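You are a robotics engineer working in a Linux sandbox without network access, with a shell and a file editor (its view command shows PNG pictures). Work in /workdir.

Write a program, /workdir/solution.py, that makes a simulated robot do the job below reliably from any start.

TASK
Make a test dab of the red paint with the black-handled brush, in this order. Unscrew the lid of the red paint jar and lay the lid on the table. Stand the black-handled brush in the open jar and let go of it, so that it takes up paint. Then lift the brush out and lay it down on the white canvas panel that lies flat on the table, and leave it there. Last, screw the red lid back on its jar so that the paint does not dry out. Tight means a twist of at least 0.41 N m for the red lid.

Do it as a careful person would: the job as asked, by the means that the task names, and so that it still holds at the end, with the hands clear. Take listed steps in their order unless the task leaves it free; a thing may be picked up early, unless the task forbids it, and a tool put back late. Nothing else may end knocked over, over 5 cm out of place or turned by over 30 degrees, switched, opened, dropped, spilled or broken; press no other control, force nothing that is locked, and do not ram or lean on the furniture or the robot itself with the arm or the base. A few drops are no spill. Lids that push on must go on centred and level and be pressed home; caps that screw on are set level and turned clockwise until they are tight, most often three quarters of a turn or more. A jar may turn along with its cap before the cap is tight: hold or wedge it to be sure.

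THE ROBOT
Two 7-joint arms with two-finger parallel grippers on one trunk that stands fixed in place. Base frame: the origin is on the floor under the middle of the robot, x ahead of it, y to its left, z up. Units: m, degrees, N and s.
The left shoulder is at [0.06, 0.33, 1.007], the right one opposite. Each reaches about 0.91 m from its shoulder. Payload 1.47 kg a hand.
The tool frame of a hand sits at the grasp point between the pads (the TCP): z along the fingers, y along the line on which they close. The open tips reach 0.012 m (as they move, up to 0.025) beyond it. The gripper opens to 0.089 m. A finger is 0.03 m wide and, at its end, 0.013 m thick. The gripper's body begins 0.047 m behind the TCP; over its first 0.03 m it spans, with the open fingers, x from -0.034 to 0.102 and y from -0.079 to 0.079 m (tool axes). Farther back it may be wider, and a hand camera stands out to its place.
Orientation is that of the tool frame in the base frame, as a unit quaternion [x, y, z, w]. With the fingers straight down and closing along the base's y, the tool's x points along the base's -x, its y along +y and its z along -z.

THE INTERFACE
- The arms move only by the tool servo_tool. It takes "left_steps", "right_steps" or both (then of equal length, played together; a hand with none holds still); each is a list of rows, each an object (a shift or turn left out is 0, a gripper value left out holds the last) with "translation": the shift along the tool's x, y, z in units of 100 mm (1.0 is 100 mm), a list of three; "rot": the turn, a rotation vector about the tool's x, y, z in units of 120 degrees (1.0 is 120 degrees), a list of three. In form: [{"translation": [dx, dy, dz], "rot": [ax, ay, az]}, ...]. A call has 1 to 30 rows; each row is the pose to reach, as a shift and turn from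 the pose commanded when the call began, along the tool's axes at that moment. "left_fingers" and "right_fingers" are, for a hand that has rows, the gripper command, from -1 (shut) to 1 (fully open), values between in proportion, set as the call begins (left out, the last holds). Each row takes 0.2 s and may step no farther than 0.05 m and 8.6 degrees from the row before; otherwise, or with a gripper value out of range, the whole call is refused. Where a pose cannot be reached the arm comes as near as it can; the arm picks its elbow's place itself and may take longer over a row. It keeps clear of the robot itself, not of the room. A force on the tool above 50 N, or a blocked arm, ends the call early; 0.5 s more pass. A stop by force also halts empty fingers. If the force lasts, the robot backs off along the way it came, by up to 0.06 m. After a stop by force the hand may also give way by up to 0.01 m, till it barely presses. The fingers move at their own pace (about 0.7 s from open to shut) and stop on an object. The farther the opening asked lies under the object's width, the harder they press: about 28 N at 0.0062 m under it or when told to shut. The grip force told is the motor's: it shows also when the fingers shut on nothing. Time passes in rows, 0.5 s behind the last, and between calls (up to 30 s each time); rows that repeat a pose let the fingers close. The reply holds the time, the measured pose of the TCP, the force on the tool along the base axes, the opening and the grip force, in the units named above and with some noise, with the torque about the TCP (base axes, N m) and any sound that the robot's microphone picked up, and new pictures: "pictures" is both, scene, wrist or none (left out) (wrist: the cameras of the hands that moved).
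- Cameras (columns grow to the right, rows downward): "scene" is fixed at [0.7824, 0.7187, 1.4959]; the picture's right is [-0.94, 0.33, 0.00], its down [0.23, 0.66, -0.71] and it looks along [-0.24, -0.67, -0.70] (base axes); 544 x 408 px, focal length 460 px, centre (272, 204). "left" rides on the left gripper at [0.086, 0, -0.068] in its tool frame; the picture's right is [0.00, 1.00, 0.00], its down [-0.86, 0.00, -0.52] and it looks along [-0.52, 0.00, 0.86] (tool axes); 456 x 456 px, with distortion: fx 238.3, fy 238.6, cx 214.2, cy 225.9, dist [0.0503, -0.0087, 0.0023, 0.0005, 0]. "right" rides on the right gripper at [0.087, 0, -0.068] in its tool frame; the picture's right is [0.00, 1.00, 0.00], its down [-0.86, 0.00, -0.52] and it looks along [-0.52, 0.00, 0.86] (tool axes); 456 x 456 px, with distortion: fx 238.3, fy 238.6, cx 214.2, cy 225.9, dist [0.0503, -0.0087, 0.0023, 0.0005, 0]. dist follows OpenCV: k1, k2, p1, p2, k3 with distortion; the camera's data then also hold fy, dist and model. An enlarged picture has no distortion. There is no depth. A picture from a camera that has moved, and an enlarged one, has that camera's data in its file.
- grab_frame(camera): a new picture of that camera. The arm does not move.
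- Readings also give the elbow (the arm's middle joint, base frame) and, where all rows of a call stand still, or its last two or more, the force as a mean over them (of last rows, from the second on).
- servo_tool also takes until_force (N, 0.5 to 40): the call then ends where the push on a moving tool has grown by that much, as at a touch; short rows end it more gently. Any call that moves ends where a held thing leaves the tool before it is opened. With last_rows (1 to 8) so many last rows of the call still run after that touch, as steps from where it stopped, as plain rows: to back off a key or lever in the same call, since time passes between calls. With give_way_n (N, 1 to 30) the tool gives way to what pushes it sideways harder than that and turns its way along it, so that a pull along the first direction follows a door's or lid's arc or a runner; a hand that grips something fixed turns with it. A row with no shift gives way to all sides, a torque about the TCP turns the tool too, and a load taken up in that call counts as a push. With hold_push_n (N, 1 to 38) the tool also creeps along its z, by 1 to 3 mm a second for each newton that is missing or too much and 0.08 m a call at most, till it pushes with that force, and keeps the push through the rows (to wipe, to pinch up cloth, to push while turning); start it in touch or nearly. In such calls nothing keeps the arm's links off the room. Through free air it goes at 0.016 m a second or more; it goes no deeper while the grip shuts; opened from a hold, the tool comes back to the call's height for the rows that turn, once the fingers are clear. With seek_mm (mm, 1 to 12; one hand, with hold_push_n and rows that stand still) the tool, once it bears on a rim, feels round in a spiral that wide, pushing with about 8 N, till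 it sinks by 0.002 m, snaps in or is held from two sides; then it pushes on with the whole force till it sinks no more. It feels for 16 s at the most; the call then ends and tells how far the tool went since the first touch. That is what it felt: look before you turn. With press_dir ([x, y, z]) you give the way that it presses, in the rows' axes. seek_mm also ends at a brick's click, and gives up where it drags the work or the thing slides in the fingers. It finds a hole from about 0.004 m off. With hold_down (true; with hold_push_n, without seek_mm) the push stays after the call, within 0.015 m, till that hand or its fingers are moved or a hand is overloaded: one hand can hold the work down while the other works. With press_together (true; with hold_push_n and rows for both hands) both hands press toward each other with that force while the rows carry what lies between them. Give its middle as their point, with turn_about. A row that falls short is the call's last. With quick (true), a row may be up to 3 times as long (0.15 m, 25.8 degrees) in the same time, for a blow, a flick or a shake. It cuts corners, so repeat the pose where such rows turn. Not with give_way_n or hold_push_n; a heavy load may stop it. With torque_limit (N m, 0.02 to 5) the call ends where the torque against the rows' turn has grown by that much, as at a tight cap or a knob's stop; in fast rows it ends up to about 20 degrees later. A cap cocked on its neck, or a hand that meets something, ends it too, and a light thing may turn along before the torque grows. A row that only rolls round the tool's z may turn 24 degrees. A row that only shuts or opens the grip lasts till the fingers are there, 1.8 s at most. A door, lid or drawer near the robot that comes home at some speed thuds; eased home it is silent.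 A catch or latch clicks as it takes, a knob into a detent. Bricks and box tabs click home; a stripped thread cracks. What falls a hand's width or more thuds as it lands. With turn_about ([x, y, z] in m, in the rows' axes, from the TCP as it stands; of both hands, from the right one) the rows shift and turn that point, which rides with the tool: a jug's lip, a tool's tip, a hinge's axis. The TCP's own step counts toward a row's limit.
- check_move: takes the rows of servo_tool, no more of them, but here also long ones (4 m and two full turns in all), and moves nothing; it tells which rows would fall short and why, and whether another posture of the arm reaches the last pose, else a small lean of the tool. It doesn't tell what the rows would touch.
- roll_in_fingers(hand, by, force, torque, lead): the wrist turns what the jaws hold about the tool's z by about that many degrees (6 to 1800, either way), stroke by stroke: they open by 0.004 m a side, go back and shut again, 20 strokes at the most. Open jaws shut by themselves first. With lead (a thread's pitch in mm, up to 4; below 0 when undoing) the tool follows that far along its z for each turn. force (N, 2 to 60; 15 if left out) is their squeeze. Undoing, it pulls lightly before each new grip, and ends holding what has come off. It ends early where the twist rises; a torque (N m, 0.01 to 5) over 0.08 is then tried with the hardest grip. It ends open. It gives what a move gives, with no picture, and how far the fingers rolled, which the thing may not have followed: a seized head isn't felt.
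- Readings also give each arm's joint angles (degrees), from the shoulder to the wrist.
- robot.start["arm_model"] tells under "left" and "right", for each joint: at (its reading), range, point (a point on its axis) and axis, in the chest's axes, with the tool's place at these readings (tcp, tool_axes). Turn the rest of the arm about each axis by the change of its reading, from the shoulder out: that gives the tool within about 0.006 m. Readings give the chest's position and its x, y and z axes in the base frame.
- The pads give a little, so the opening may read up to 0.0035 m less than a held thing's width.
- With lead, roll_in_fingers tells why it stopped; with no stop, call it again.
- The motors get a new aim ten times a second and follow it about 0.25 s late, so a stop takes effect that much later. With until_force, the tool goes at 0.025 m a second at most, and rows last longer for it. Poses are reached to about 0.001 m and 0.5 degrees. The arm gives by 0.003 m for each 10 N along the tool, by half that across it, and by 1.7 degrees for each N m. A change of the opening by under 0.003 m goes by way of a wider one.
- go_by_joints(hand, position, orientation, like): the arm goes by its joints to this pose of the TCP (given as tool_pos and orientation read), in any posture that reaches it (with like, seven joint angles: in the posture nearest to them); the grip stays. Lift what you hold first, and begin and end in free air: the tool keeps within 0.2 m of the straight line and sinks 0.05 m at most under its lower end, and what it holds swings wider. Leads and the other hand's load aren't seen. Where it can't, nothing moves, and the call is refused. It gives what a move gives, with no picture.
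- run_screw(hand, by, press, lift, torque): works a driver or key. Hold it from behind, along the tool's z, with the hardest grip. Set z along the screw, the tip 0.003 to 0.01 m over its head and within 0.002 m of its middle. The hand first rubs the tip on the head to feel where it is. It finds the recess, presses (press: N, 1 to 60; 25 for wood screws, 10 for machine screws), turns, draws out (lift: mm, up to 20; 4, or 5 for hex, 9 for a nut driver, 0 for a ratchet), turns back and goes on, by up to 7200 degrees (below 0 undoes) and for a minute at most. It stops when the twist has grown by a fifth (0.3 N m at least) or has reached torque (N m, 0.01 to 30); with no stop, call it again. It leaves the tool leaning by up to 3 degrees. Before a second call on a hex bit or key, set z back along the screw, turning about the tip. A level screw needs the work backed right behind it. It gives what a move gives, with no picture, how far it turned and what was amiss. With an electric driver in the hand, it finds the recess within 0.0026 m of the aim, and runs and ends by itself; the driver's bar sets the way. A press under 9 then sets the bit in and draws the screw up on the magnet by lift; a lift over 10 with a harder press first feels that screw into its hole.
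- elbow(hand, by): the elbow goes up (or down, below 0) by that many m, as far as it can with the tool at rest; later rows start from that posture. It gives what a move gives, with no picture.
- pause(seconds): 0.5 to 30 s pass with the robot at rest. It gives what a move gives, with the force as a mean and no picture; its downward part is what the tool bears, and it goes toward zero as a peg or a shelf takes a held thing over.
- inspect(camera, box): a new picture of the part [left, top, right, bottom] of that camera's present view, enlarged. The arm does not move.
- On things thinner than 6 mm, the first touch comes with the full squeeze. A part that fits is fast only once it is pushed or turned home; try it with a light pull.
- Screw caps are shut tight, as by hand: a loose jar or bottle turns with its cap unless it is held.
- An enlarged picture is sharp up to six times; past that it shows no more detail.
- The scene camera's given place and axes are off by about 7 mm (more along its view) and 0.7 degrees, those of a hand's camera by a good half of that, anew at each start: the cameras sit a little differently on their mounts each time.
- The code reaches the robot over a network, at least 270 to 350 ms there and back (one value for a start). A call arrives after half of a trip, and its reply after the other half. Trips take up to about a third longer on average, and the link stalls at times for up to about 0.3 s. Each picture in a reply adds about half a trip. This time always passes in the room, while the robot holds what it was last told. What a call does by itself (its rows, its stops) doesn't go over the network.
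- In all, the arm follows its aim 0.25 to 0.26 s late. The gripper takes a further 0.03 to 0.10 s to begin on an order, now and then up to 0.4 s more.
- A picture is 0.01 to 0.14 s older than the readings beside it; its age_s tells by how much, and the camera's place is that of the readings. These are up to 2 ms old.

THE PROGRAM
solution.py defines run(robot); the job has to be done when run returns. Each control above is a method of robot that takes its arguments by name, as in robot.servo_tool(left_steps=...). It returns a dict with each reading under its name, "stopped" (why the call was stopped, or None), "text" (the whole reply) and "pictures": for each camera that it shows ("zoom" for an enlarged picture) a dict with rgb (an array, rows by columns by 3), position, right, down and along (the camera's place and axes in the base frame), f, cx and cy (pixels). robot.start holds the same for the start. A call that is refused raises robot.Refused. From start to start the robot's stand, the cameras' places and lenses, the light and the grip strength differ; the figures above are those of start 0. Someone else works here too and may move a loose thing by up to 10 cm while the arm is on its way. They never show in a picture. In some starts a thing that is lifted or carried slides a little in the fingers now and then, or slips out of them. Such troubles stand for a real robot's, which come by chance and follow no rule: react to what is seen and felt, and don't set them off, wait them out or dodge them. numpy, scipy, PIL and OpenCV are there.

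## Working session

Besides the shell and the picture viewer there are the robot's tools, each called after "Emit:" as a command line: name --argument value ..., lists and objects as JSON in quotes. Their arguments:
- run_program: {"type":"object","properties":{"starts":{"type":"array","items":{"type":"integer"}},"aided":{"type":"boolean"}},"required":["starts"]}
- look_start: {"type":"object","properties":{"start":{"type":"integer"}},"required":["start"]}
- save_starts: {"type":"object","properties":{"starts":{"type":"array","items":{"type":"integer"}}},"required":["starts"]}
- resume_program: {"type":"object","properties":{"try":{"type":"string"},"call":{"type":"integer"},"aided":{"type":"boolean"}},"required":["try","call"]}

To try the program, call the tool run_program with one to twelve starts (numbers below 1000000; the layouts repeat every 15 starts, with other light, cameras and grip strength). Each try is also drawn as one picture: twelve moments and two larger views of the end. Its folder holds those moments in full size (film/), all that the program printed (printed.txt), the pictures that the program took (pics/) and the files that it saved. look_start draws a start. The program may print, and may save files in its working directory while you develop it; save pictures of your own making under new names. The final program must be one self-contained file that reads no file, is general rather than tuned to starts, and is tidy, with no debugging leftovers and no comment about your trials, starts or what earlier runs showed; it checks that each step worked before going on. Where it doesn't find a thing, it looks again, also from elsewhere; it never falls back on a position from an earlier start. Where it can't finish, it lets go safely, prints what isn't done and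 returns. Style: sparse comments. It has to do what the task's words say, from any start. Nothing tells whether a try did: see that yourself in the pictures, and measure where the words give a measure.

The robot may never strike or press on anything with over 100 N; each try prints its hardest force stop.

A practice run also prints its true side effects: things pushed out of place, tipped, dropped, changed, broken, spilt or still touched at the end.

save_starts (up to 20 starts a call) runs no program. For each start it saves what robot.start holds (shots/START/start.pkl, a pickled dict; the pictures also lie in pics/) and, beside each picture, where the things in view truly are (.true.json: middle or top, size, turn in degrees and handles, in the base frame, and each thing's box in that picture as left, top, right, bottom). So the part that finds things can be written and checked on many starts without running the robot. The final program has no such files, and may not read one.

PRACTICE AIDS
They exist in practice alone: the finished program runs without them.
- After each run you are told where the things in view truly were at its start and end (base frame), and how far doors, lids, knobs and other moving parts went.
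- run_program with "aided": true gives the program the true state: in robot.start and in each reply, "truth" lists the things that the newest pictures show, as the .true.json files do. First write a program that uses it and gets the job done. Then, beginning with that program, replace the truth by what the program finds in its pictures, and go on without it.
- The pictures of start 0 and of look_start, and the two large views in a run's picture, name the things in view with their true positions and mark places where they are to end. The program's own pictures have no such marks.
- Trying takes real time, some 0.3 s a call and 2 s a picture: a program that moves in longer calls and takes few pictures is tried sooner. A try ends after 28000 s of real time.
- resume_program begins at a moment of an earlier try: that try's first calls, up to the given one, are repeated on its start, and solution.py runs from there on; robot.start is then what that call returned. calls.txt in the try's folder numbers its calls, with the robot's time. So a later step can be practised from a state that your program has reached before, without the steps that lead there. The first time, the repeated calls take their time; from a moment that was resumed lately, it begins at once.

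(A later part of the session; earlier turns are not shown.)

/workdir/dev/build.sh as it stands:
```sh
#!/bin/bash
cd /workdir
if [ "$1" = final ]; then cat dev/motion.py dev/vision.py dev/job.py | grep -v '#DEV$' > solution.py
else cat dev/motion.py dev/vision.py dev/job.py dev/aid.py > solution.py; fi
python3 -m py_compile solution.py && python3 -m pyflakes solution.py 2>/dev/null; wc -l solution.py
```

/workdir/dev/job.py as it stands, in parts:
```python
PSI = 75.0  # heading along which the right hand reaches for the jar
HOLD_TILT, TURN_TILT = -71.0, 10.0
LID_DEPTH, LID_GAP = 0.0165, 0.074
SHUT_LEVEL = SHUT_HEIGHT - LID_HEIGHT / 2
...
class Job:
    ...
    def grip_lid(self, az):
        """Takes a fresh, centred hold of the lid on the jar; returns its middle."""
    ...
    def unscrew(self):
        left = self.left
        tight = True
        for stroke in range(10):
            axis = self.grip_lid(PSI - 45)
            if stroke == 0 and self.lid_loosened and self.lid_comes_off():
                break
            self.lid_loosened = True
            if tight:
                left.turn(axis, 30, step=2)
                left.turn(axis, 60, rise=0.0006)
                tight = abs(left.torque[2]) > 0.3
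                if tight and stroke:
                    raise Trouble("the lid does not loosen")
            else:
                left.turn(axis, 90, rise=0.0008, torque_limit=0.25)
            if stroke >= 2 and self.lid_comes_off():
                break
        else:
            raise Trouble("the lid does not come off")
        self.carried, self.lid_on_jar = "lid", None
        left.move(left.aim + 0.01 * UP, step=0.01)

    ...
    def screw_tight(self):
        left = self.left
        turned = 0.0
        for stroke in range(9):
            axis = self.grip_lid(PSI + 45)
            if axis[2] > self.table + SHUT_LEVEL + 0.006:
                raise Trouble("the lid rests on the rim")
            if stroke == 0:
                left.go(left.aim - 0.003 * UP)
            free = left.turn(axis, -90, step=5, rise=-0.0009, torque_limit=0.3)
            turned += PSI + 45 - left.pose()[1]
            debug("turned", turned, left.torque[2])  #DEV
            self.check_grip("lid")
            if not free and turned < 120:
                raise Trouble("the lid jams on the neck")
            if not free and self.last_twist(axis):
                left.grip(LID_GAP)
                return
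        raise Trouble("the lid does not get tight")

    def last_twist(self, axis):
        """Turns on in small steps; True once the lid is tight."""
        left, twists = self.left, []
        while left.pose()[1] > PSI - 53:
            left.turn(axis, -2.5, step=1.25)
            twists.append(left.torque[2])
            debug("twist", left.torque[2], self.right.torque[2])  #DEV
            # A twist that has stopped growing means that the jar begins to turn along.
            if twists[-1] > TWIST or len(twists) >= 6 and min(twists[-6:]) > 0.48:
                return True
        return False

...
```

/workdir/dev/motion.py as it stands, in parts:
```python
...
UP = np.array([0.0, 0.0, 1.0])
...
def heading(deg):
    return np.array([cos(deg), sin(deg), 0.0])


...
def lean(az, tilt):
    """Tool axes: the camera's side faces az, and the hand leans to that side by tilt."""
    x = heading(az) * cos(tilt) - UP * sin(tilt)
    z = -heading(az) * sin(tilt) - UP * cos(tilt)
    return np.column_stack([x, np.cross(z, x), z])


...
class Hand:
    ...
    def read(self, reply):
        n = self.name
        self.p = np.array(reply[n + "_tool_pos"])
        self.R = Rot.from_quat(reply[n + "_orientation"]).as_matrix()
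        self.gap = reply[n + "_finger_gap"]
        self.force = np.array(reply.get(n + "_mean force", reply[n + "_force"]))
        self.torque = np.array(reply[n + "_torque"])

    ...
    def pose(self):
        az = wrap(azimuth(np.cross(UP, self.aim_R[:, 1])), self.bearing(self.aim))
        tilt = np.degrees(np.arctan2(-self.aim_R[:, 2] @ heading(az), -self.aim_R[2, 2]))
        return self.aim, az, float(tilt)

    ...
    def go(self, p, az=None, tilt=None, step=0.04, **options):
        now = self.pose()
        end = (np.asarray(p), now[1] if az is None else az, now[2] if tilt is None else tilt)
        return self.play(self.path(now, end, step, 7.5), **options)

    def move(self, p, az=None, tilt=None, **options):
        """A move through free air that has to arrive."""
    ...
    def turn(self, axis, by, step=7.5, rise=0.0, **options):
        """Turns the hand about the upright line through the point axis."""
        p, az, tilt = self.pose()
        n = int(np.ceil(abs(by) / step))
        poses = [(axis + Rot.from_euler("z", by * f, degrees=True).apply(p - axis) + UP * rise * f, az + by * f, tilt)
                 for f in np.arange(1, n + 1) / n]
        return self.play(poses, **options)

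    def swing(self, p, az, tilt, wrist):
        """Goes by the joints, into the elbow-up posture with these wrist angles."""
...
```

```bash
cd /workdir && grep -n "TROUBLE" runs/015_start1/log.txt | cut -c1-80; sed -n 1,150p runs/015_start1/log.txt | cut -c1-170 | grep -v "^  <" | sed 's/ g=[0-9.]*//'
```

```text
79:  TROUBLE open_jar the left hand did not arrive (stopped in row 3 (left hand)
  == unscrew the red lid and lay it on the table
[3.6] l [0.4304, 0.1698, 1.0236] az=-23,-20 gap=0.0889 F=[-0.6, -0.6, 0.2] Tz=-0.02 q=[23, -30, 0, 142, 0, 48, 0]  
      T jar of red paint [0.65, 0.05, 0.781] -90.0 0
      T paint brush [0.65, 0.2, 0.753] -90.0 1
      T small canvas panel [0.68, -0.26, 0.752] -90.0 0
      T red lid [0.65, 0.05, 0.809] -90.0 0
  shut jar? [0.6299, 0.0517, 0.78] [0.6362, 0.0434, 0.7895] 1.0
[6.6] l [0.5283, 0.0961, 1.0249] az=-26,-35 gap=0.0889 F=[0.3, 0.0, 0.7] Tz=-0.01 q=[25, -12, 2, 135, 1, 22, 0]  
  shut jar? [0.6508, 0.0467, 0.8024] [0.6507, 0.0468, 0.8015] 0.8333
  search jar with the red lid ([0.6362, 0.0434, 0.7305], 0) ([0.6507, 0.0468, 0.7425], 0)
[11.6] l [0.624, 0.0603, 0.9529] az=75,-15 gap=0.0889 F=[0.7, -0.6, 0.1] Tz=0.0 q=[25, 36, 9, 69, -20, 80, 112]  
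  panel 1.9106
  spot [0.5477, 0.1268, 0.7425] 0.0854
[18.6] l [0.5484, 0.1316, 0.8633] az=75,-25 gap=0.0499 F=[-0.3, 0.7, -0.2] Tz=0.0 q=[27, 23, 5, 106, -30, 62, 123]  
[19.8] l [0.5486, 0.1304, 0.8095] az=75,-25 gap=0.0499 F=[-0.2, -0.9, 0.5] Tz=0.02 q=[27, 28, 4, 107, -32, 57, 127]  
  fingers [-0.0032, 0.0034, 0.0056] 1.0
[21.8] l [0.5482, 0.1309, 0.7994] az=75,-25 gap=0.0499 F=[0.1, 0.0, 0.5] Tz=0.0 q=[27, 29, 4, 107, -32, 56, 127]  
[24.9] l [0.5488, 0.1313, 0.7771] az=75,-25 gap=0.0499 F=[0.3, -1.4, 0.7] Tz=0.0 q=[28, 32, 3, 107, -33, 53, 129] row 11 (left hand): the force on the tool changed 
  touch [0.0, 0.0006, 0.0078]
  table 0.7503
[26.7] l [0.5487, 0.1311, 0.8702] az=75,-25 gap=0.0499 F=[-0.4, 0.5, -0.2] Tz=0.0 q=[27, 22, 4, 105, -29, 63, 122]  
[29.0] l [0.6505, 0.0491, 0.8765] az=75,10 gap=0.0742 F=[0.1, -0.3, -0.2] Tz=0.0 q=[12, 41, 14, 76, 1, 63, 98]  
  jar? [0.6507, 0.0468, 0.8123] [0.6502, 0.0493, 0.8094] 0.9889 [0.6486, 0.041, 0.8123] 0.3
  close_in jar ([0.6507, 0.0468, 0.7425], 0) ([0.6502, 0.0493, 0.7503], 0)
[33.2] r [0.6136, -0.0874, 0.9552] az=75,-71 gap=0.0889 F=[0.1, 0.5, -0.3] Tz=-0.01 q=[28, 21, -25, 115, 95, 69, -130]  
[35.4] r [0.6292, -0.0295, 0.8048] az=75,-71 gap=0.0889 F=[0.2, -1.1, 0.4] Tz=-0.02 q=[27, 43, -17, 106, 109, 68, -144]  
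[36.4] l [0.6504, 0.0523, 0.8765] az=75,10 gap=0.0742 F=[0.0, 0.0, 0.6] Tz=-0.05 q=[12, 40, 14, 76, 1, 62, 97]  
  jar? [0.6502, 0.0493, 0.8123] [0.6502, 0.0494, 0.8092] 0.9889 [0.6484, 0.0412, 0.8123] 0.3111
  close_in jar ([0.6502, 0.0493, 0.7503], 0) ([0.6502, 0.0494, 0.7503], 0)
[38.6] r [0.6349, -0.0055, 0.7976] az=75,-71 gap=0.0889 F=[0.2, 0.3, 0.8] Tz=-0.02 q=[29, 46, -17, 103, 112, 67, -143]  
[41.4] r [0.6473, 0.0395, 0.782] az=75,-71 gap=0.0889 F=[-0.1, 0.1, 0.0] Tz=0.01 q=[31, 51, -15, 95, 114, 63, -141]  
[42.5] r [0.6474, 0.0393, 0.7807] az=75,-71 gap=0.0889 F=[0.2, -0.5, 0.3] Tz=-0.02 q=[31, 51, -15, 95, 115, 63, -142]  
[44.4] r [0.6475, 0.0392, 0.7807] az=75,-71 gap=0.0545 F=[0.2, 0.2, -0.0] Tz=0.03 q=[31, 51, -15, 95, 114, 63, -141]  
[45.4] l [0.651, 0.0511, 0.8756] az=75,10 gap=0.0742 F=[0.6, -1.5, -0.6] Tz=0.04 q=[12, 41, 14, 76, 1, 62, 97]  
  jar? [0.6502, 0.0494, 0.8123] [0.6504, 0.0493, 0.8093] 0.9889 [0.6526, 0.0588, 0.8123] 0.2667
  close_in jar ([0.6502, 0.0494, 0.7503], 0) ([0.6504, 0.0493, 0.7503], 0)
[47.4] l [0.6509, 0.0511, 0.8756] az=75,10 gap=0.0742 F=[0.1, -0.2, -0.0] Tz=0.02 q=[12, 41, 14, 76, 1, 62, 97]  
[48.6] l [0.65, 0.0518, 0.8555] az=75,10 gap=0.0742 F=[1.2, -0.1, -0.2] Tz=-0.02 q=[12, 42, 14, 78, 1, 60, 97]  
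  lid on jar [0.6503, 0.0491, 0.8096] 0.9889
[52.2] l [0.6528, 0.0489, 0.837] az=30,10 gap=0.0742 F=[0.3, 0.7, 0.0] Tz=-0.04 q=[11, 52, 20, 63, -7, 73, 57]  
[53.6] l [0.6529, 0.0503, 0.8254] az=30,10 gap=0.0742 F=[0.3, 0.0, 0.1] Tz=0.02 q=[11, 53, 19, 64, -7, 71, 57]  
[55.5] l [0.6527, 0.0506, 0.8259] az=30,10 gap=0.0572 F=[-0.6, 0.7, 1.6] Tz=-0.01 q=[11, 53, 19, 64, -7, 71, 57]  
      T jar of red paint [0.651, 0.049, 0.781] -90.0 0
      T red lid [0.65, 0.049, 0.809] -90.0 0
[59.3] l [0.6501, 0.049, 0.8262] az=60,10 gap=0.0572 F=[-3.9, -1.3, 2.7] Tz=-0.51 q=[11, 47, 17, 73, -2, 62, 83]  
      T jar of red paint [0.649, 0.047, 0.781] -76.0 0
      T red lid [0.649, 0.047, 0.809] -61.0 0
[61.8] l [0.6482, 0.0494, 0.827] az=120,10 gap=0.0572 F=[-3.2, -2.5, 3.6] Tz=-0.06 q=[21, 38, 3, 89, 6, 45, 139]  
      T red lid [0.649, 0.047, 0.81] 0.0 1
[63.9] l [0.6482, 0.0493, 0.827] az=120,10 gap=0.0744 F=[0.0, -0.2, 0.2] Tz=-0.02 q=[21, 38, 3, 89, 6, 45, 139]  
      T jar of red paint [0.649, 0.044, 0.781] -77.0 1
      T red lid [0.649, 0.044, 0.81] -1.0 1
[66.3] l [0.6516, 0.052, 0.8556] az=75,10 gap=0.0744 F=[0.3, 0.3, -0.9] Tz=0.0 q=[14, 42, 12, 77, 2, 61, 96]  
      T jar of red paint [0.649, 0.045, 0.781] -77.0 1
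      T red lid [0.649, 0.045, 0.81] -1.0 1
  lid on jar [0.6496, 0.0446, 0.8108] 1.0
[69.7] l [0.6516, 0.0458, 0.8391] az=30,10 gap=0.0744 F=[-0.3, -0.3, 0.1] Tz=-0.01 q=[12, 52, 18, 62, -6, 73, 57]  
      T jar of red paint [0.649, 0.044, 0.781] -77.0 1
[71.4] l [0.6526, 0.0449, 0.832] az=30,10 gap=0.0744 F=[-1.0, 0.9, 1.1] Tz=0.0 q=[12, 52, 18, 63, -6, 72, 56] row 3 (left hand): the force on the tool changed by as
      T red lid [0.649, 0.044, 0.81] 0.0 0
  TROUBLE open_jar the left hand did not arrive (stopped in row 3 (left hand): the force on the tool changed by as much as was asked (hand on the other arm); the commande
[72.5] l [0.6522, 0.0459, 0.833] az=30,10 gap=0.0744 F=[-0.5, 0.5, 2.0] Tz=0.0 q=[13, 53, 18, 61, -6, 74, 57]  
[74.3] l [0.652, 0.046, 0.869] az=30,10 gap=0.0744 F=[0.4, 0.0, -0.1] Tz=0.0 q=[14, 52, 18, 58, -6, 79, 57]  
[75.7] r [0.6474, 0.0389, 0.7808] az=75,-71 gap=0.0885 F=[-0.1, 0.1, 0.2] Tz=0.0 q=[31, 51, -15, 95, 115, 63, -142]  
[77.7] r [0.6307, -0.03, 0.8048] az=75,-71 gap=0.0885 F=[-0.4, 0.0, -0.5] Tz=-0.03 q=[27, 44, -17, 106, 110, 69, -144]  
[79.9] r [0.6153, -0.0888, 0.9552] az=75,-71 gap=0.0885 F=[0.5, -0.5, 0.5] Tz=0.02 q=[25, 21, -22, 115, 95, 69, -131]  
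[82.8] r [0.4042, -0.4908, 1.0503] az=90,0 gap=0.0885 F=[0.0, -0.2, 0.6] Tz=0.02 q=[-22, -19, -3, 123, -1, 77, -114]  
[86.2] l [0.6515, 0.0526, 0.8761] az=75,10 gap=0.0744 F=[0.3, -0.1, -0.3] Tz=-0.01 q=[15, 41, 11, 74, 3, 64, 96]  
  jar? [0.6504, 0.0493, 0.8123] [0.6492, 0.0435, 0.8098] 1.0 [0.6518, 0.0533, 0.8123] 0.2667
  close_in jar ([0.6504, 0.0493, 0.7503], 0) ([0.6492, 0.0435, 0.7503], 0)
[90.0] r [0.613, -0.0927, 0.9556] az=75,-71 gap=0.0885 F=[0.2, 0.0, -0.1] Tz=-0.04 q=[26, 20, -23, 116, 94, 69, -131]  
[92.3] r [0.6274, -0.0361, 0.8036] az=75,-71 gap=0.0885 F=[0.6, -0.1, 0.7] Tz=-0.01 q=[26, 43, -17, 107, 109, 69, -144]  
[93.3] l [0.6499, 0.0461, 0.8771] az=75,10 gap=0.0744 F=[-0.7, 0.4, -0.5] Tz=0.02 q=[15, 41, 11, 74, 3, 64, 97]  
  jar? [0.6492, 0.0435, 0.8123] [0.6491, 0.0437, 0.8096] 1.0 [0.6478, 0.035, 0.8123] 0.3111
  close_in jar ([0.6492, 0.0435, 0.7503], 0) ([0.6491, 0.0437, 0.7503], 0)
[95.5] r [0.633, -0.0123, 0.7959] az=75,-71 gap=0.0885 F=[0.3, -0.1, -0.9] Tz=-0.01 q=[28, 45, -16, 104, 111, 67, -144]  
[98.3] r [0.6467, 0.0342, 0.7783] az=75,-71 gap=0.0885 F=[0.1, -0.7, 0.8] Tz=-0.03 q=[31, 51, -15, 96, 114, 63, -142]  
[99.3] r [0.6464, 0.0334, 0.7811] az=75,-71 gap=0.0885 F=[-0.5, -0.1, 0.1] Tz=-0.03 q=[31, 51, -15, 96, 114, 63, -142]  
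[101.2] r [0.6465, 0.0335, 0.7812] az=75,-71 gap=0.0531 F=[0.0, 0.0, -0.1] Tz=0.0 q=[31, 51, -15, 96, 114, 63, -142]  
[102.2] l [0.6497, 0.0458, 0.8769] az=75,10 gap=0.0744 F=[1.1, -0.1, -1.2] Tz=-0.02 q=[15, 41, 11, 74, 3, 64, 97]  
  jar? [0.6491, 0.0437, 0.8123] [0.6495, 0.0438, 0.8099] 1.0 [0.6515, 0.053, 0.8123] 0.3
  close_in jar ([0.6491, 0.0437, 0.7503], 0) ([0.6495, 0.0438, 0.7503], 0)
[104.3] l [0.6497, 0.0458, 0.8769] az=75,10 gap=0.0744 F=[-0.1, 0.2, 0.1] Tz=0.02 q=[15, 41, 11, 74, 3, 64, 97]  
[105.4] l [0.6505, 0.0468, 0.8564] az=75,10 gap=0.0744 F=[-0.1, 0.2, -0.7] Tz=0.02 q=[15, 42, 10, 76, 3, 61, 97]  
  lid on jar [0.6498, 0.0437, 0.8102] 1.0
[109.0] l [0.652, 0.0467, 0.8389] az=30,10 gap=0.0744 F=[0.8, 0.6, -0.8] Tz=0.02 q=[14, 52, 16, 61, -5, 74, 57]  
[110.5] l [0.6522, 0.0462, 0.827] az=30,10 gap=0.0744 F=[0.2, 0.2, -0.5] Tz=-0.02 q=[14, 53, 16, 62, -5, 73, 57]  
[111.5] l [0.6529, 0.0455, 0.8271] az=30,10 gap=0.0744 F=[0.1, 0.0, 0.5] Tz=0.02 q=[14, 53, 16, 61, -5, 73, 57]  
[112.5] l [0.6523, 0.0447, 0.826] az=30,10 gap=0.0744 F=[-0.2, -0.6, -0.3] Tz=-0.02 q=[14, 53, 16, 61, -5, 73, 57]  
[113.5] l [0.6516, 0.0455, 0.8263] az=30,10 gap=0.0744 F=[-0.2, -0.4, -0.2] Tz=0.0 q=[14, 53, 16, 62, -5, 73, 57]  
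[115.4] l [0.6516, 0.0454, 0.8264] az=30,10 gap=0.0571 F=[0.0, 0.0, 0.1] Tz=0.02 q=[14, 53, 16, 62, -5, 73, 57]  
[117.0] l [0.652, 0.0458, 0.8313] az=30,10 gap=0.0571 F=[2.8, -0.1, -9.1] Tz=0.01 q=[14, 53, 16, 62, -5, 73, 57]  
      T jar of red paint [0.65, 0.045, 0.786] -77.0 0
      T red lid [0.65, 0.045, 0.815] -1.0 0
  pull 0.005 [2.8, -0.1, -9.1]
[118.4] l [0.6515, 0.045, 0.8262] az=30,10 gap=0.0571 F=[1.4, -0.6, -1.1] Tz=0.0 q=[14, 53, 16, 62, -5, 72, 57]  
      T jar of red paint [0.649, 0.044, 0.781] -77.0 0
      T red lid [0.649, 0.044, 0.81] -1.0 0
[122.2] l [0.6509, 0.0459, 0.8265] az=60,10 gap=0.0571 F=[2.4, -1.3, -0.3] Tz=-0.05 q=[14, 47, 13, 72, 0, 63, 83]  
      T red lid [0.649, 0.044, 0.81] 29.0 0
[124.7] l [0.6479, 0.0457, 0.8271] az=120,10 gap=0.0571 F=[2.7, -1.8, -1.5] Tz=-0.05 q=[24, 38, 0, 88, 8, 46, 139]  
      T red lid [0.649, 0.044, 0.811] 89.0 0
[125.9] l [0.6473, 0.0467, 0.8269] az=120,10 gap=0.0743 F=[0.4, -0.6, 0.2] Tz=0.05 q=[24, 38, 0, 89, 8, 46, 139]  
      T jar of red paint [0.65, 0.043, 0.781] -78.0 0
      T red lid [0.65, 0.042, 0.811] 89.0 0
[128.3] l [0.6501, 0.0464, 0.8571] az=75,10 gap=0.0743 F=[-0.1, -0.7, 0.0] Tz=0.0 q=[15, 42, 12, 76, 2, 61, 98]  
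      T red lid [0.65, 0.043, 0.81] 89.0 0
  lid on jar [0.6497, 0.0428, 0.8108] 1.0
[131.7] l [0.6512, 0.0441, 0.8391] az=30,10 gap=0.0743 F=[0.0, -0.1, -0.6] Tz=0.02 q=[14, 52, 17, 61, -6, 74, 57]  
[133.1] l [0.6517, 0.0444, 0.8272] az=30,10 gap=0.0743 F=[-0.7, 1.1, 0.0] Tz=0.01 q=[14, 53, 17, 62, -6, 73, 57]  
[135.0] l [0.6516, 0.0445, 0.8275] az=30,10 gap=0.0572 F=[-0.2, 0.0, 0.2] Tz=-0.02 q=[14, 53, 17, 62, -6, 73, 57]  
      T jar of red paint [0.65, 0.044, 0.781] -77.0 0
      T red lid [0.649, 0.044, 0.81] 89.0 0
[138.2] l [0.648, 0.0458, 0.8286] az=120,10 gap=0.0572 F=[1.1, -1.0, 1.5] Tz=0.02 q=[24, 38, 1, 88, 8, 46, 140]  
      T jar of red paint [0.649, 0.044, 0.781] -77.0 0
      T red lid [0.649, 0.044, 0.811] 179.0 0
[139.5] l [0.6472, 0.0459, 0.8275] az=120,10 gap=0.0742 F=[0.4, -0.4, 0.7] Tz=0.01 q=[24, 38, 0, 88, 7, 46, 140]  
      T jar of red paint [0.65, 0.043, 0.781] -78.0 0
      T red lid [0.65, 0.043, 0.811] 179.0 0
[141.9] l [0.6504, 0.046, 0.8566] az=75,10 gap=0.0742 F=[0.2, -0.4, 0.9] Tz=-0.01 q=[16, 42, 10, 76, 3, 61, 97]  
```

```bash
cd /workdir && cat > dev/e12.py <<'E'


def run(robot):
    job = Job(robot)
    L, R = job.left, job.right
    jar = np.array([0.6, 0.1, 0.87])
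    L.swing(jar + 0.125 * UP, PSI, 10, [0, 60, 90])
    along = lean(PSI, HOLD_TILT)[:, 2]
    grasp = jar + 0.027 * UP - 0.011 * along
    R.swing(grasp - 0.12 * heading(PSI), PSI, HOLD_TILT, [125, 61, -150])
    L.move(L.aim + 0.03 * heading(PSI))
    R.move(grasp, gap=0.0545)
    for tilt in (10, 14):
        for az in (30, 40, 75, 120):
            out = []
            for up, gap in ((0, 0.057), (0, 0.07), (0.01, 0.07), (0.03, 0.07)):
                p = jar + (SHUT_LEVEL + up) * UP - LID_DEPTH * lean(az, tilt)[:, 2]
                L.move(p + 0.02 * heading(PSI), az, tilt, gap=gap)
                L.move(p + 0.004 * heading(PSI))
                L.go(p - 0.035 * heading(PSI), step=0.002, until_force=1.5)
                out.append(round(float((p - L.p) @ heading(PSI)) * 1000))
                L.move(p + 0.02 * heading(PSI))
            print(tilt, az, out)
E
cat dev/motion.py dev/vision.py dev/job.py dev/aid.py dev/e12.py > solution.py
```

```text
(no output)
```

Emit:
run_program --starts '[3]' --aided true

```text
start 3: the program ran to its end; ended at 269 s after 132 calls; force stops 0; side effects: none; picture: runs/016_start3/film.png
truly, at the start (base frame, m): jar of red paint middle [0.65, 0.15, 0.781], turned -90.0 degrees; paint brush middle [0.65, 0.3, 0.753], turned -90.0 degrees; small canvas panel middle [0.68, -0.16, 0.752], turned -90.0 degrees; red lid middle [0.65, 0.15, 0.809], turned -90.0 degrees
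truly, at the end (base frame, m): jar of red paint middle [0.65, 0.15, 0.781], turned -90.0 degrees; paint brush middle [0.65, 0.3, 0.753], turned -90.0 degrees; small canvas panel middle [0.68, -0.16, 0.752], turned -90.0 degrees; red lid middle [0.65, 0.15, 0.809], turned -90.0 degrees; rinse glass middle [0.935, 0.126, 0.779], turned -105.0 degrees
truly, parts that move: black turntable turns from 0 (shut) to 360 (open) degrees: -0 at the start, -0 to -0 on the way, -0 at the end
10 30 [9, 4, 14, 24]
10 40 [13, 11, 17, 31]
10 75 [30, 35, 33, 35]
10 120 [12, 8, 18, 29]
14 30 [14, 10, 24, 35]
14 40 [19, 16, 30, 34]
14 75 [34, 34, 34, 34]
14 120 [17, 12, 28, 35]
```

```bash
cd /workdir && awk '/== stand the brush/{p=1} p' runs/015_start1/log.txt | grep -v "^  <\|^\[" | cut -c1-150 | head -120
```

```text
  == stand the brush in the jar
  brush? [0.6531, 0.1627, 0.7535] 0.1584 0.0581 0.1888 0.6219
  brush? [0.6506, 0.1949, 0.7535] 0.172 0.041 0.2124 0.5785
  search black-handled brush ([0.6533, 0.1743, 0.7535], -91) ([0.6505, 0.2003, 0.7535], -90)
  brush? [0.6502, 0.1949, 0.7535] 0.173 0.0181 0.1909 0.7451
  close_in black-handled brush ([0.6505, 0.2003, 0.7535], -90) ([0.6502, 0.1998, 0.7535], -90)
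  touch [-0.0002, 0.0012, -0.0001]
      T paint brush [0.65, 0.199, 0.783] -90.0 1
      T paint brush [0.649, 0.198, 0.843] -90.0 1
      T paint brush [0.648, 0.041, 0.9] -126.0 39
      T paint brush [0.648, 0.04, 0.9] -126.0 39
  jar? [0.6495, 0.0438, 0.8123] [0.6627, 0.0627, 0.7784] 0.4 [0.6496, 0.0432, 0.8123] 0.8667
  close_in jar ([0.6495, 0.0438, 0.7503], 0) ([0.6496, 0.0432, 0.7503], 0)
  held tip 112 0.6696 0.7348
  sag 25 24.0
      T paint brush [0.675, 0.077, 0.912] -126.0 62
      T paint brush [0.667, 0.064, 0.841] -126.0 62
      T paint brush [0.665, 0.065, 0.831] -127.0 62
  tip [-0.0085, -0.0121, 0.0045]
      T paint brush [0.667, 0.065, 0.825] -127.0 55
  jar? [0.6496, 0.0432, 0.8123] [0.6599, 0.0593, 0.7876] 0.4333 [0.6495, 0.0435, 0.8123] 0.9556
  standing 0.6803 52.0
  close_in jar ([0.6496, 0.0432, 0.7503], 54) ([0.6495, 0.0435, 0.7503], 52)
  == lay the brush on the panel
  jar? [0.6495, 0.0435, 0.8123] [0.6611, 0.0595, 0.7858] 0.4556 [0.6497, 0.0434, 0.8123] 0.9556
  standing 0.6826 52.0
  close_in jar ([0.6495, 0.0435, 0.7503], 52) ([0.6497, 0.0434, 0.7503], 52)
      T paint brush [0.667, 0.064, 0.825] -128.0 56
      T jar of red paint [0.649, 0.043, 0.781] -77.0 0
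      T paint brush [0.665, 0.063, 0.836] -129.0 62
      T paint brush [0.677, 0.077, 0.885] -129.0 62
      T paint brush [0.677, 0.077, 0.884] -129.0 62
      T paint brush [0.676, 0.077, 0.914] -129.0 62
      T paint brush [0.619, -0.231, 0.85] -39.0 14
  panel 1.6579
  close_in panel ([0.6707, -0.2712, 0.7465], 0) ([0.6807, -0.2592, 0.7543], 0)
      T paint brush [0.63, -0.218, 0.858] -39.0 14
      T paint brush [0.63, -0.219, 0.858] -39.0 14
  panel 1.6577
  close_in panel ([0.6807, -0.2592, 0.7543], 0) ([0.6807, -0.2592, 0.7543], 0)
  held tip 83 1.0 0.9375
  sag 38 38.5
      T paint brush [0.677, -0.256, 0.849] -39.0 14
      T paint brush [0.677, -0.255, 0.789] -39.0 14
      T paint brush [0.677, -0.255, 0.781] -39.0 14
      T paint brush [0.676, -0.256, 0.762] -39.0 13
  touch [0.0, 0.0004, 0.0002]
      T paint brush [0.675, -0.256, 0.757] -39.0 1
  brush? [0.676, -0.2564, 0.7535] 0.1763 0.0285 0.1328 0.2934
  search black-handled brush ([0.676, -0.2555, 0.7575], -39) ([0.6766, -0.2569, 0.7535], -39)
  panel 1.3489
  inside [[0.0633, 0.0505], [0.0551, 0.0419]]
  == screw the red lid back on
  lid? [0.5517, 0.1331, 0.7563] [0.5514, 0.133, 0.7563] 1.0
  close_in lid ([0.5517, 0.1331, 0.7563], 0) ([0.5514, 0.133, 0.7563], 0)
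  jar? [0.6497, 0.0434, 0.8123] [0.6416, 0.0072, 0.7711] 0.5444 [0.6496, 0.0424, 0.8123] 1.0
  close_in jar ([0.6497, 0.0434, 0.7503], 52) ([0.6496, 0.0424, 0.7503], 52)
  jar? [0.6496, 0.0424, 0.8123] [0.6422, 0.0079, 0.7715] 0.5889 [0.6498, 0.0424, 0.8123] 1.0
  close_in jar ([0.6496, 0.0424, 0.7503], 52) ([0.6498, 0.0424, 0.7503], 52)
      T jar of red paint [0.65, 0.043, 0.781] -78.0 0
  jar? [0.6498, 0.0424, 0.8123] [0.6428, 0.009, 0.7728] 0.6222 [0.6506, 0.0423, 0.8123] 0.9667
  close_in jar ([0.6498, 0.0424, 0.7503], 52) ([0.6506, 0.0423, 0.7503], 52)
  lid? [0.5514, 0.133, 0.7563] [0.5513, 0.1329, 0.7563] 1.0
  close_in lid ([0.5514, 0.133, 0.7563], 0) ([0.5513, 0.1329, 0.7563], 0)
  touch [0.0031, 0.0, -0.0]
      T red lid [0.555, 0.132, 0.756] -135.0 0
      T red lid [0.554, 0.132, 0.839] -135.0 0
  lid in hand [-0.0004, -0.0034, 0.0183] [-0.0009, 0.0006, 0.0186] 0.8778 -0.182
      T red lid [0.65, 0.042, 0.838] -135.0 0
      T red lid [0.651, 0.043, 0.839] -135.0 0
      T red lid [0.65, 0.044, 0.838] -135.0 0
      T red lid [0.649, 0.043, 0.826] -135.0 0
      T jar of red paint [0.65, 0.044, 0.781] -78.0 0
      T red lid [0.65, 0.044, 0.811] -135.0 0
  touch [-0.0, 0.0004, -0.0019]
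  sunk [-0.0, 0.0004, 0.0021] [0.0, -0.5, 1.1]
      T jar of red paint [0.65, 0.043, 0.781] -78.0 0
      T red lid [0.65, 0.043, 0.811] -135.0 0
      T jar of red paint [0.65, 0.044, 0.781] -78.0 0
      T red lid [0.65, 0.044, 0.811] -135.0 0
  lid on jar [0.6502, 0.0431, 0.8119] 1.0
      T jar of red paint [0.65, 0.043, 0.781] -78.0 0
      T red lid [0.65, 0.043, 0.811] -135.0 0
      T jar of red paint [0.65, 0.044, 0.781] -78.0 0
      T red lid [0.65, 0.044, 0.811] -135.0 0
      T jar of red paint [0.65, 0.043, 0.781] -78.0 0
      T red lid [0.65, 0.043, 0.811] -135.0 0
      T red lid [0.65, 0.043, 0.811] 135.0 0
  turned 90.0 0.03
      T jar of red paint [0.65, 0.044, 0.781] -78.0 0
      T red lid [0.65, 0.044, 0.811] 136.0 0
      T jar of red paint [0.65, 0.043, 0.781] -78.0 0
      T red lid [0.65, 0.043, 0.811] 135.0 0
  lid on jar [0.6504, 0.0429, 0.8109] 1.0
      T jar of red paint [0.651, 0.043, 0.781] -79.0 0
      T red lid [0.651, 0.043, 0.81] 46.0 0
  turned 180.0 0.05
      T jar of red paint [0.65, 0.044, 0.781] -78.0 0
      T red lid [0.65, 0.044, 0.81] 46.0 0
      T jar of red paint [0.65, 0.043, 0.781] -78.0 0
      T red lid [0.65, 0.043, 0.81] 46.0 0
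  lid on jar [0.6503, 0.0429, 0.8104] 1.0
      T jar of red paint [0.65, 0.044, 0.781] -78.0 0
      T red lid [0.65, 0.044, 0.809] -28.0 0
  turned 253.7877 -0.31
  twist 0.39 -0.35
      T red lid [0.65, 0.044, 0.809] -32.0 0
  twist 0.44 -0.48
  twist 0.51 -0.51
      T jar of red paint [0.65, 0.044, 0.781] -81.0 0
      T red lid [0.65, 0.044, 0.809] -37.0 0
  twist 0.59 -0.58
      T jar of red paint [0.651, 0.044, 0.781] -79.0 0
      T red lid [0.651, 0.044, 0.809] -35.0 0
      T jar of red paint [0.65, 0.044, 0.781] -79.0 0
      T red lid [0.65, 0.044, 0.809] -35.0 0
```

```bash
cd /workdir && python3 - <<'E'
s=open('dev/job.py').read()
def rep(a,b,n=1):
    global s
    assert s.count(a)>=1,a
    s=s.replace(a,b)
rep('''HOLD_TILT, TURN_TILT = -71.0, 10.0
LID_DEPTH, LID_GAP = 0.0165, 0.074''','''HOLD_TILT, TURN_TILT = -71.0, 14.0
FIRST_AZ, STROKE = PSI - 40, 85.0  # the left hand's room to turn above the right one
LID_DEPTH, LID_GAP = 0.0175, 0.07''')
rep("self.grip_lid(PSI - 45)","self.grip_lid(FIRST_AZ)")
rep("left.turn(axis, 60, rise=0.0006)","left.turn(axis, STROKE - 30, rise=0.0006)")
rep("left.turn(axis, 90, rise=0.0008","left.turn(axis, STROKE, rise=0.0008")
rep("self.grip_lid(PSI + 45)","self.grip_lid(FIRST_AZ + STROKE)")
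rep("left.turn(axis, -90, step=5, rise=-0.0009","left.turn(axis, -STROKE, step=5, rise=-0.0008")
rep("turned += PSI + 45 - left.pose()[1]","turned += FIRST_AZ + STROKE - left.pose()[1]")
rep("while left.pose()[1] > PSI - 53:","while left.pose()[1] > FIRST_AZ - 5:")
open('dev/job.py','w').write(s)
E
dev/build.sh
```

```text
1159 solution.py
```

Emit:
run_program --starts '[20,21,22,23,24,25,26,27,28,29,30,31]'

```text
start 20: the program ran to its end; ended at 380 s after 241 calls; force stops 0; side effects: none; picture: runs/017_start20/film.png
truly, at the start (base frame, m): jar of red paint middle [0.65, 0.1, 0.781], turned -90.0 degrees; paint brush middle [0.65, 0.25, 0.753], turned -90.0 degrees; small canvas panel middle [0.68, -0.21, 0.752], turned -90.0 degrees; red lid middle [0.65, 0.1, 0.809], turned -90.0 degrees
truly, at the end (base frame, m): jar of red paint middle [0.65, 0.097, 0.781], turned -80.0 degrees; paint brush middle [0.677, -0.211, 0.757], turned -38.0 degrees; small canvas panel middle [0.68, -0.211, 0.752], turned -90.0 degrees; red lid middle [0.65, 0.097, 0.809], turned -57.0 degrees
truly, parts that move: black turntable turns from 0 (shut) to 360 (open) degrees: -0 at the start, -0 to -0 on the way, -0 at the end
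Done.

start 21: the program ran to its end; ended at 371 s after 233 calls; force stops 0; side effects: none; picture: runs/017_start21/film.png
truly, at the start (base frame, m): jar of red paint middle [0.65, 0.15, 0.781], turned -90.0 degrees; paint brush middle [0.65, 0.3, 0.753], turned -90.0 degrees; small canvas panel middle [0.68, -0.16, 0.752], turned -90.0 degrees; red lid middle [0.65, 0.15, 0.809], turned -90.0 degrees
truly, at the end (base frame, m): jar of red paint middle [0.654, 0.145, 0.781], turned -81.0 degrees; paint brush middle [0.679, -0.162, 0.757], turned -39.0 degrees; small canvas panel middle [0.68, -0.161, 0.752], turned -90.0 degrees; red lid middle [0.654, 0.145, 0.809], turned -60.0 degrees
truly, parts that move: black turntable turns from 0 (shut) to 360 (open) degrees: -0 at the start, -0 to -0 on the way, -0 at the end
Done.

start 22: the program ran to its end; ended at 397 s after 238 calls; force stops 0; side effects: none; picture: runs/017_start22/film.png
truly, at the start (base frame, m): jar of red paint middle [0.65, 0.05, 0.781], turned -90.0 degrees; paint brush middle [0.65, 0.2, 0.753], turned -90.0 degrees; small canvas panel middle [0.68, -0.26, 0.752], turned -90.0 degrees; red lid middle [0.65, 0.05, 0.809], turned -90.0 degrees
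truly, at the end (base frame, m): jar of red paint middle [0.649, 0.044, 0.781], turned -80.0 degrees; paint brush middle [0.676, -0.256, 0.757], turned -38.0 degrees; small canvas panel middle [0.68, -0.261, 0.752], turned -90.0 degrees; red lid middle [0.649, 0.044, 0.809], turned -61.0 degrees
truly, parts that move: black turntable turns from 0 (shut) to 360 (open) degrees: -0 at the start, -0 to -0 on the way, -0 at the end
Done.

start 23: the program ran to its end; ended at 365 s after 234 calls; force stops 0; side effects: none; picture: runs/017_start23/film.png
truly, at the start (base frame, m): jar of red paint middle [0.65, 0.1, 0.781], turned -90.0 degrees; paint brush middle [0.65, 0.25, 0.753], turned -90.0 degrees; small canvas panel middle [0.68, -0.21, 0.752], turned -90.0 degrees; red lid middle [0.65, 0.1, 0.809], turned -90.0 degrees
truly, at the end (base frame, m): jar of red paint middle [0.652, 0.094, 0.781], turned -80.0 degrees; paint brush middle [0.683, -0.209, 0.757], turned -39.0 degrees; small canvas panel middle [0.68, -0.21, 0.752], turned -90.0 degrees; red lid middle [0.652, 0.094, 0.809], turned -58.0 degrees
truly, parts that move: black turntable turns from 0 (shut) to 360 (open) degrees: -0 at the start, -0 to -0 on the way, -0 at the end
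Done.

start 24: the program ran to its end; ended at 435 s after 249 calls; force stops 0; side effects: none; picture: runs/017_start24/film.png
truly, at the start (base frame, m): jar of red paint middle [0.65, 0.15, 0.781], turned -90.0 degrees; paint brush middle [0.65, 0.3, 0.753], turned -90.0 degrees; small canvas panel middle [0.68, -0.16, 0.752], turned -90.0 degrees
truly, at the end (base frame, m): jar of red paint middle [0.651, 0.147, 0.781], turned -80.0 degrees; paint brush middle [0.677, -0.16, 0.757], turned -40.0 degrees; small canvas panel middle [0.681, -0.159, 0.752], turned -90.0 degrees; red lid middle [0.651, 0.147, 0.809], turned -58.0 degrees
truly, parts that move: black turntable turns from 0 (shut) to 360 (open) degrees: -0 at the start, -0 to -0 on the way, -0 at the end
Done.

start 25: the program ran to its end; ended at 449 s after 287 calls; force stops 0; side effects: none; picture: runs/017_start25/film.png
truly, at the start (base frame, m): jar of red paint middle [0.65, 0.05, 0.781], turned -90.0 degrees; paint brush middle [0.65, 0.2, 0.753], turned -90.0 degrees; small canvas panel middle [0.68, -0.26, 0.752], turned -90.0 degrees; red lid middle [0.65, 0.05, 0.809], turned -90.0 degrees
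truly, at the end (base frame, m): jar of red paint middle [0.653, 0.037, 0.781], turned -67.0 degrees; paint brush middle [0.673, -0.257, 0.757], turned -39.0 degrees; small canvas panel middle [0.68, -0.26, 0.752], turned -90.0 degrees; red lid middle [0.653, 0.037, 0.809], turned 123.0 degrees
truly, parts that move: black turntable turns from 0 (shut) to 360 (open) degrees: -0 at the start, -0 to -0 on the way, -0 at the end
open_jar: the left hand did not arrive (stopped in row 7 (left hand): the held thing left the tool; the commanded pose is now the measured one)
Done.

start 26: the program ran to its end; ended at 404 s after 244 calls; force stops 0; side effects: none; picture: runs/017_start26/film.png
truly, at the start (base frame, m): jar of red paint middle [0.65, 0.1, 0.781], turned -90.0 degrees; paint brush middle [0.65, 0.25, 0.753], turned -90.0 degrees; small canvas panel middle [0.68, -0.21, 0.752], turned -90.0 degrees; red lid middle [0.65, 0.1, 0.809], turned -90.0 degrees
truly, at the end (base frame, m): jar of red paint middle [0.65, 0.097, 0.781], turned -80.0 degrees; paint brush middle [0.68, -0.211, 0.757], turned -39.0 degrees; small canvas panel middle [0.681, -0.21, 0.752], turned -90.0 degrees; red lid middle [0.65, 0.097, 0.809], turned -59.0 degrees
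truly, parts that move: black turntable turns from 0 (shut) to 360 (open) degrees: -0 at the start, -0 to -0 on the way, -0 at the end
Done.

start 27: the program ran to its end; ended at 366 s after 230 calls; force stops 0; side effects: none; picture: runs/017_start27/film.png
truly, at the start (base frame, m): jar of red paint middle [0.65, 0.1, 0.781], turned -90.0 degrees; paint brush middle [0.65, 0.25, 0.753], turned -90.0 degrees; small canvas panel middle [0.68, -0.21, 0.752], turned -90.0 degrees; red lid middle [0.65, 0.1, 0.809], turned -90.0 degrees
truly, at the end (base frame, m): jar of red paint middle [0.652, 0.097, 0.781], turned -80.0 degrees; paint brush middle [0.679, -0.211, 0.757], turned -39.0 degrees; small canvas panel middle [0.68, -0.211, 0.752], turned -90.0 degrees; red lid middle [0.652, 0.097, 0.809], turned -56.0 degrees
truly, parts that move: black turntable turns from 0 (shut) to 360 (open) degrees: -0 at the start, -0 to -0 on the way, -0 at the end
Done.

start 28: the program ran to its end; ended at 376 s after 238 calls; force stops 0; side effects: none; picture: runs/017_start28/film.png
truly, at the start (base frame, m): jar of red paint middle [0.65, 0.1, 0.781], turned -90.0 degrees; paint brush middle [0.65, 0.25, 0.753], turned -90.0 degrees; small canvas panel middle [0.68, -0.21, 0.752], turned -90.0 degrees; red lid middle [0.65, 0.1, 0.809], turned -90.0 degrees
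truly, at the end (base frame, m): jar of red paint middle [0.651, 0.095, 0.781], turned -81.0 degrees; paint brush middle [0.681, -0.21, 0.757], turned -38.0 degrees; small canvas panel middle [0.68, -0.211, 0.752], turned -90.0 degrees; red lid middle [0.651, 0.095, 0.809], turned -60.0 degrees
truly, parts that move: black turntable turns from 0 (shut) to 360 (open) degrees: -0 at the start, -0 to -0 on the way, -0 at the end
Done.

start 29: the program ran to its end; ended at 355 s after 221 calls; force stops 0; side effects: none; picture: runs/017_start29/film.png
truly, at the start (base frame, m): jar of red paint middle [0.65, 0.1, 0.781], turned -90.0 degrees; paint brush middle [0.65, 0.25, 0.753], turned -90.0 degrees; small canvas panel middle [0.68, -0.21, 0.752], turned -90.0 degrees; red lid middle [0.65, 0.1, 0.809], turned -90.0 degrees
truly, at the end (base frame, m): jar of red paint middle [0.648, 0.097, 0.781], turned -80.0 degrees; paint brush middle [0.685, -0.208, 0.757], turned -38.0 degrees; small canvas panel middle [0.681, -0.21, 0.752], turned -90.0 degrees; red lid middle [0.648, 0.097, 0.809], turned -57.0 degrees
truly, parts that move: black turntable turns from 0 (shut) to 360 (open) degrees: -0 at the start, -0 to -0 on the way, -0 at the end
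Done.

start 30: the program ran to its end; ended at 356 s after 228 calls; force stops 0; side effects: none; picture: runs/017_start30/film.png
truly, at the start (base frame, m): jar of red paint middle [0.65, 0.15, 0.781], turned -90.0 degrees; paint brush middle [0.65, 0.3, 0.753], turned -90.0 degrees; small canvas panel middle [0.68, -0.16, 0.752], turned -90.0 degrees; red lid middle [0.65, 0.15, 0.809], turned -90.0 degrees
truly, at the end (base frame, m): jar of red paint middle [0.649, 0.144, 0.781], turned -80.0 degrees; paint brush middle [0.679, -0.16, 0.757], turned -38.0 degrees; small canvas panel middle [0.68, -0.16, 0.752], turned -90.0 degrees; red lid middle [0.649, 0.144, 0.809], turned -58.0 degrees
truly, parts that move: black turntable turns from 0 (shut) to 360 (open) degrees: -0 at the start, -0 to -0 on the way, -0 at the end
Done.

start 31: the program ran to its end; ended at 366 s after 226 calls; force stops 0; side effects: none; picture: runs/017_start31/film.png
truly, at the start (base frame, m): jar of red paint middle [0.65, 0.05, 0.781], turned -90.0 degrees; paint brush middle [0.65, 0.2, 0.753], turned -90.0 degrees; small canvas panel middle [0.68, -0.26, 0.752], turned -90.0 degrees; red lid middle [0.65, 0.05, 0.809], turned -90.0 degrees
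truly, at the end (base frame, m): jar of red paint middle [0.652, 0.048, 0.781], turned -80.0 degrees; paint brush middle [0.673, -0.257, 0.757], turned -39.0 degrees; small canvas panel middle [0.68, -0.26, 0.752], turned -90.0 degrees; red lid middle [0.652, 0.048, 0.809], turned -57.0 degrees
truly, parts that move: black turntable turns from 0 (shut) to 360 (open) degrees: -0 at the start, -0 to -0 on the way, -0 at the end
Done.
```

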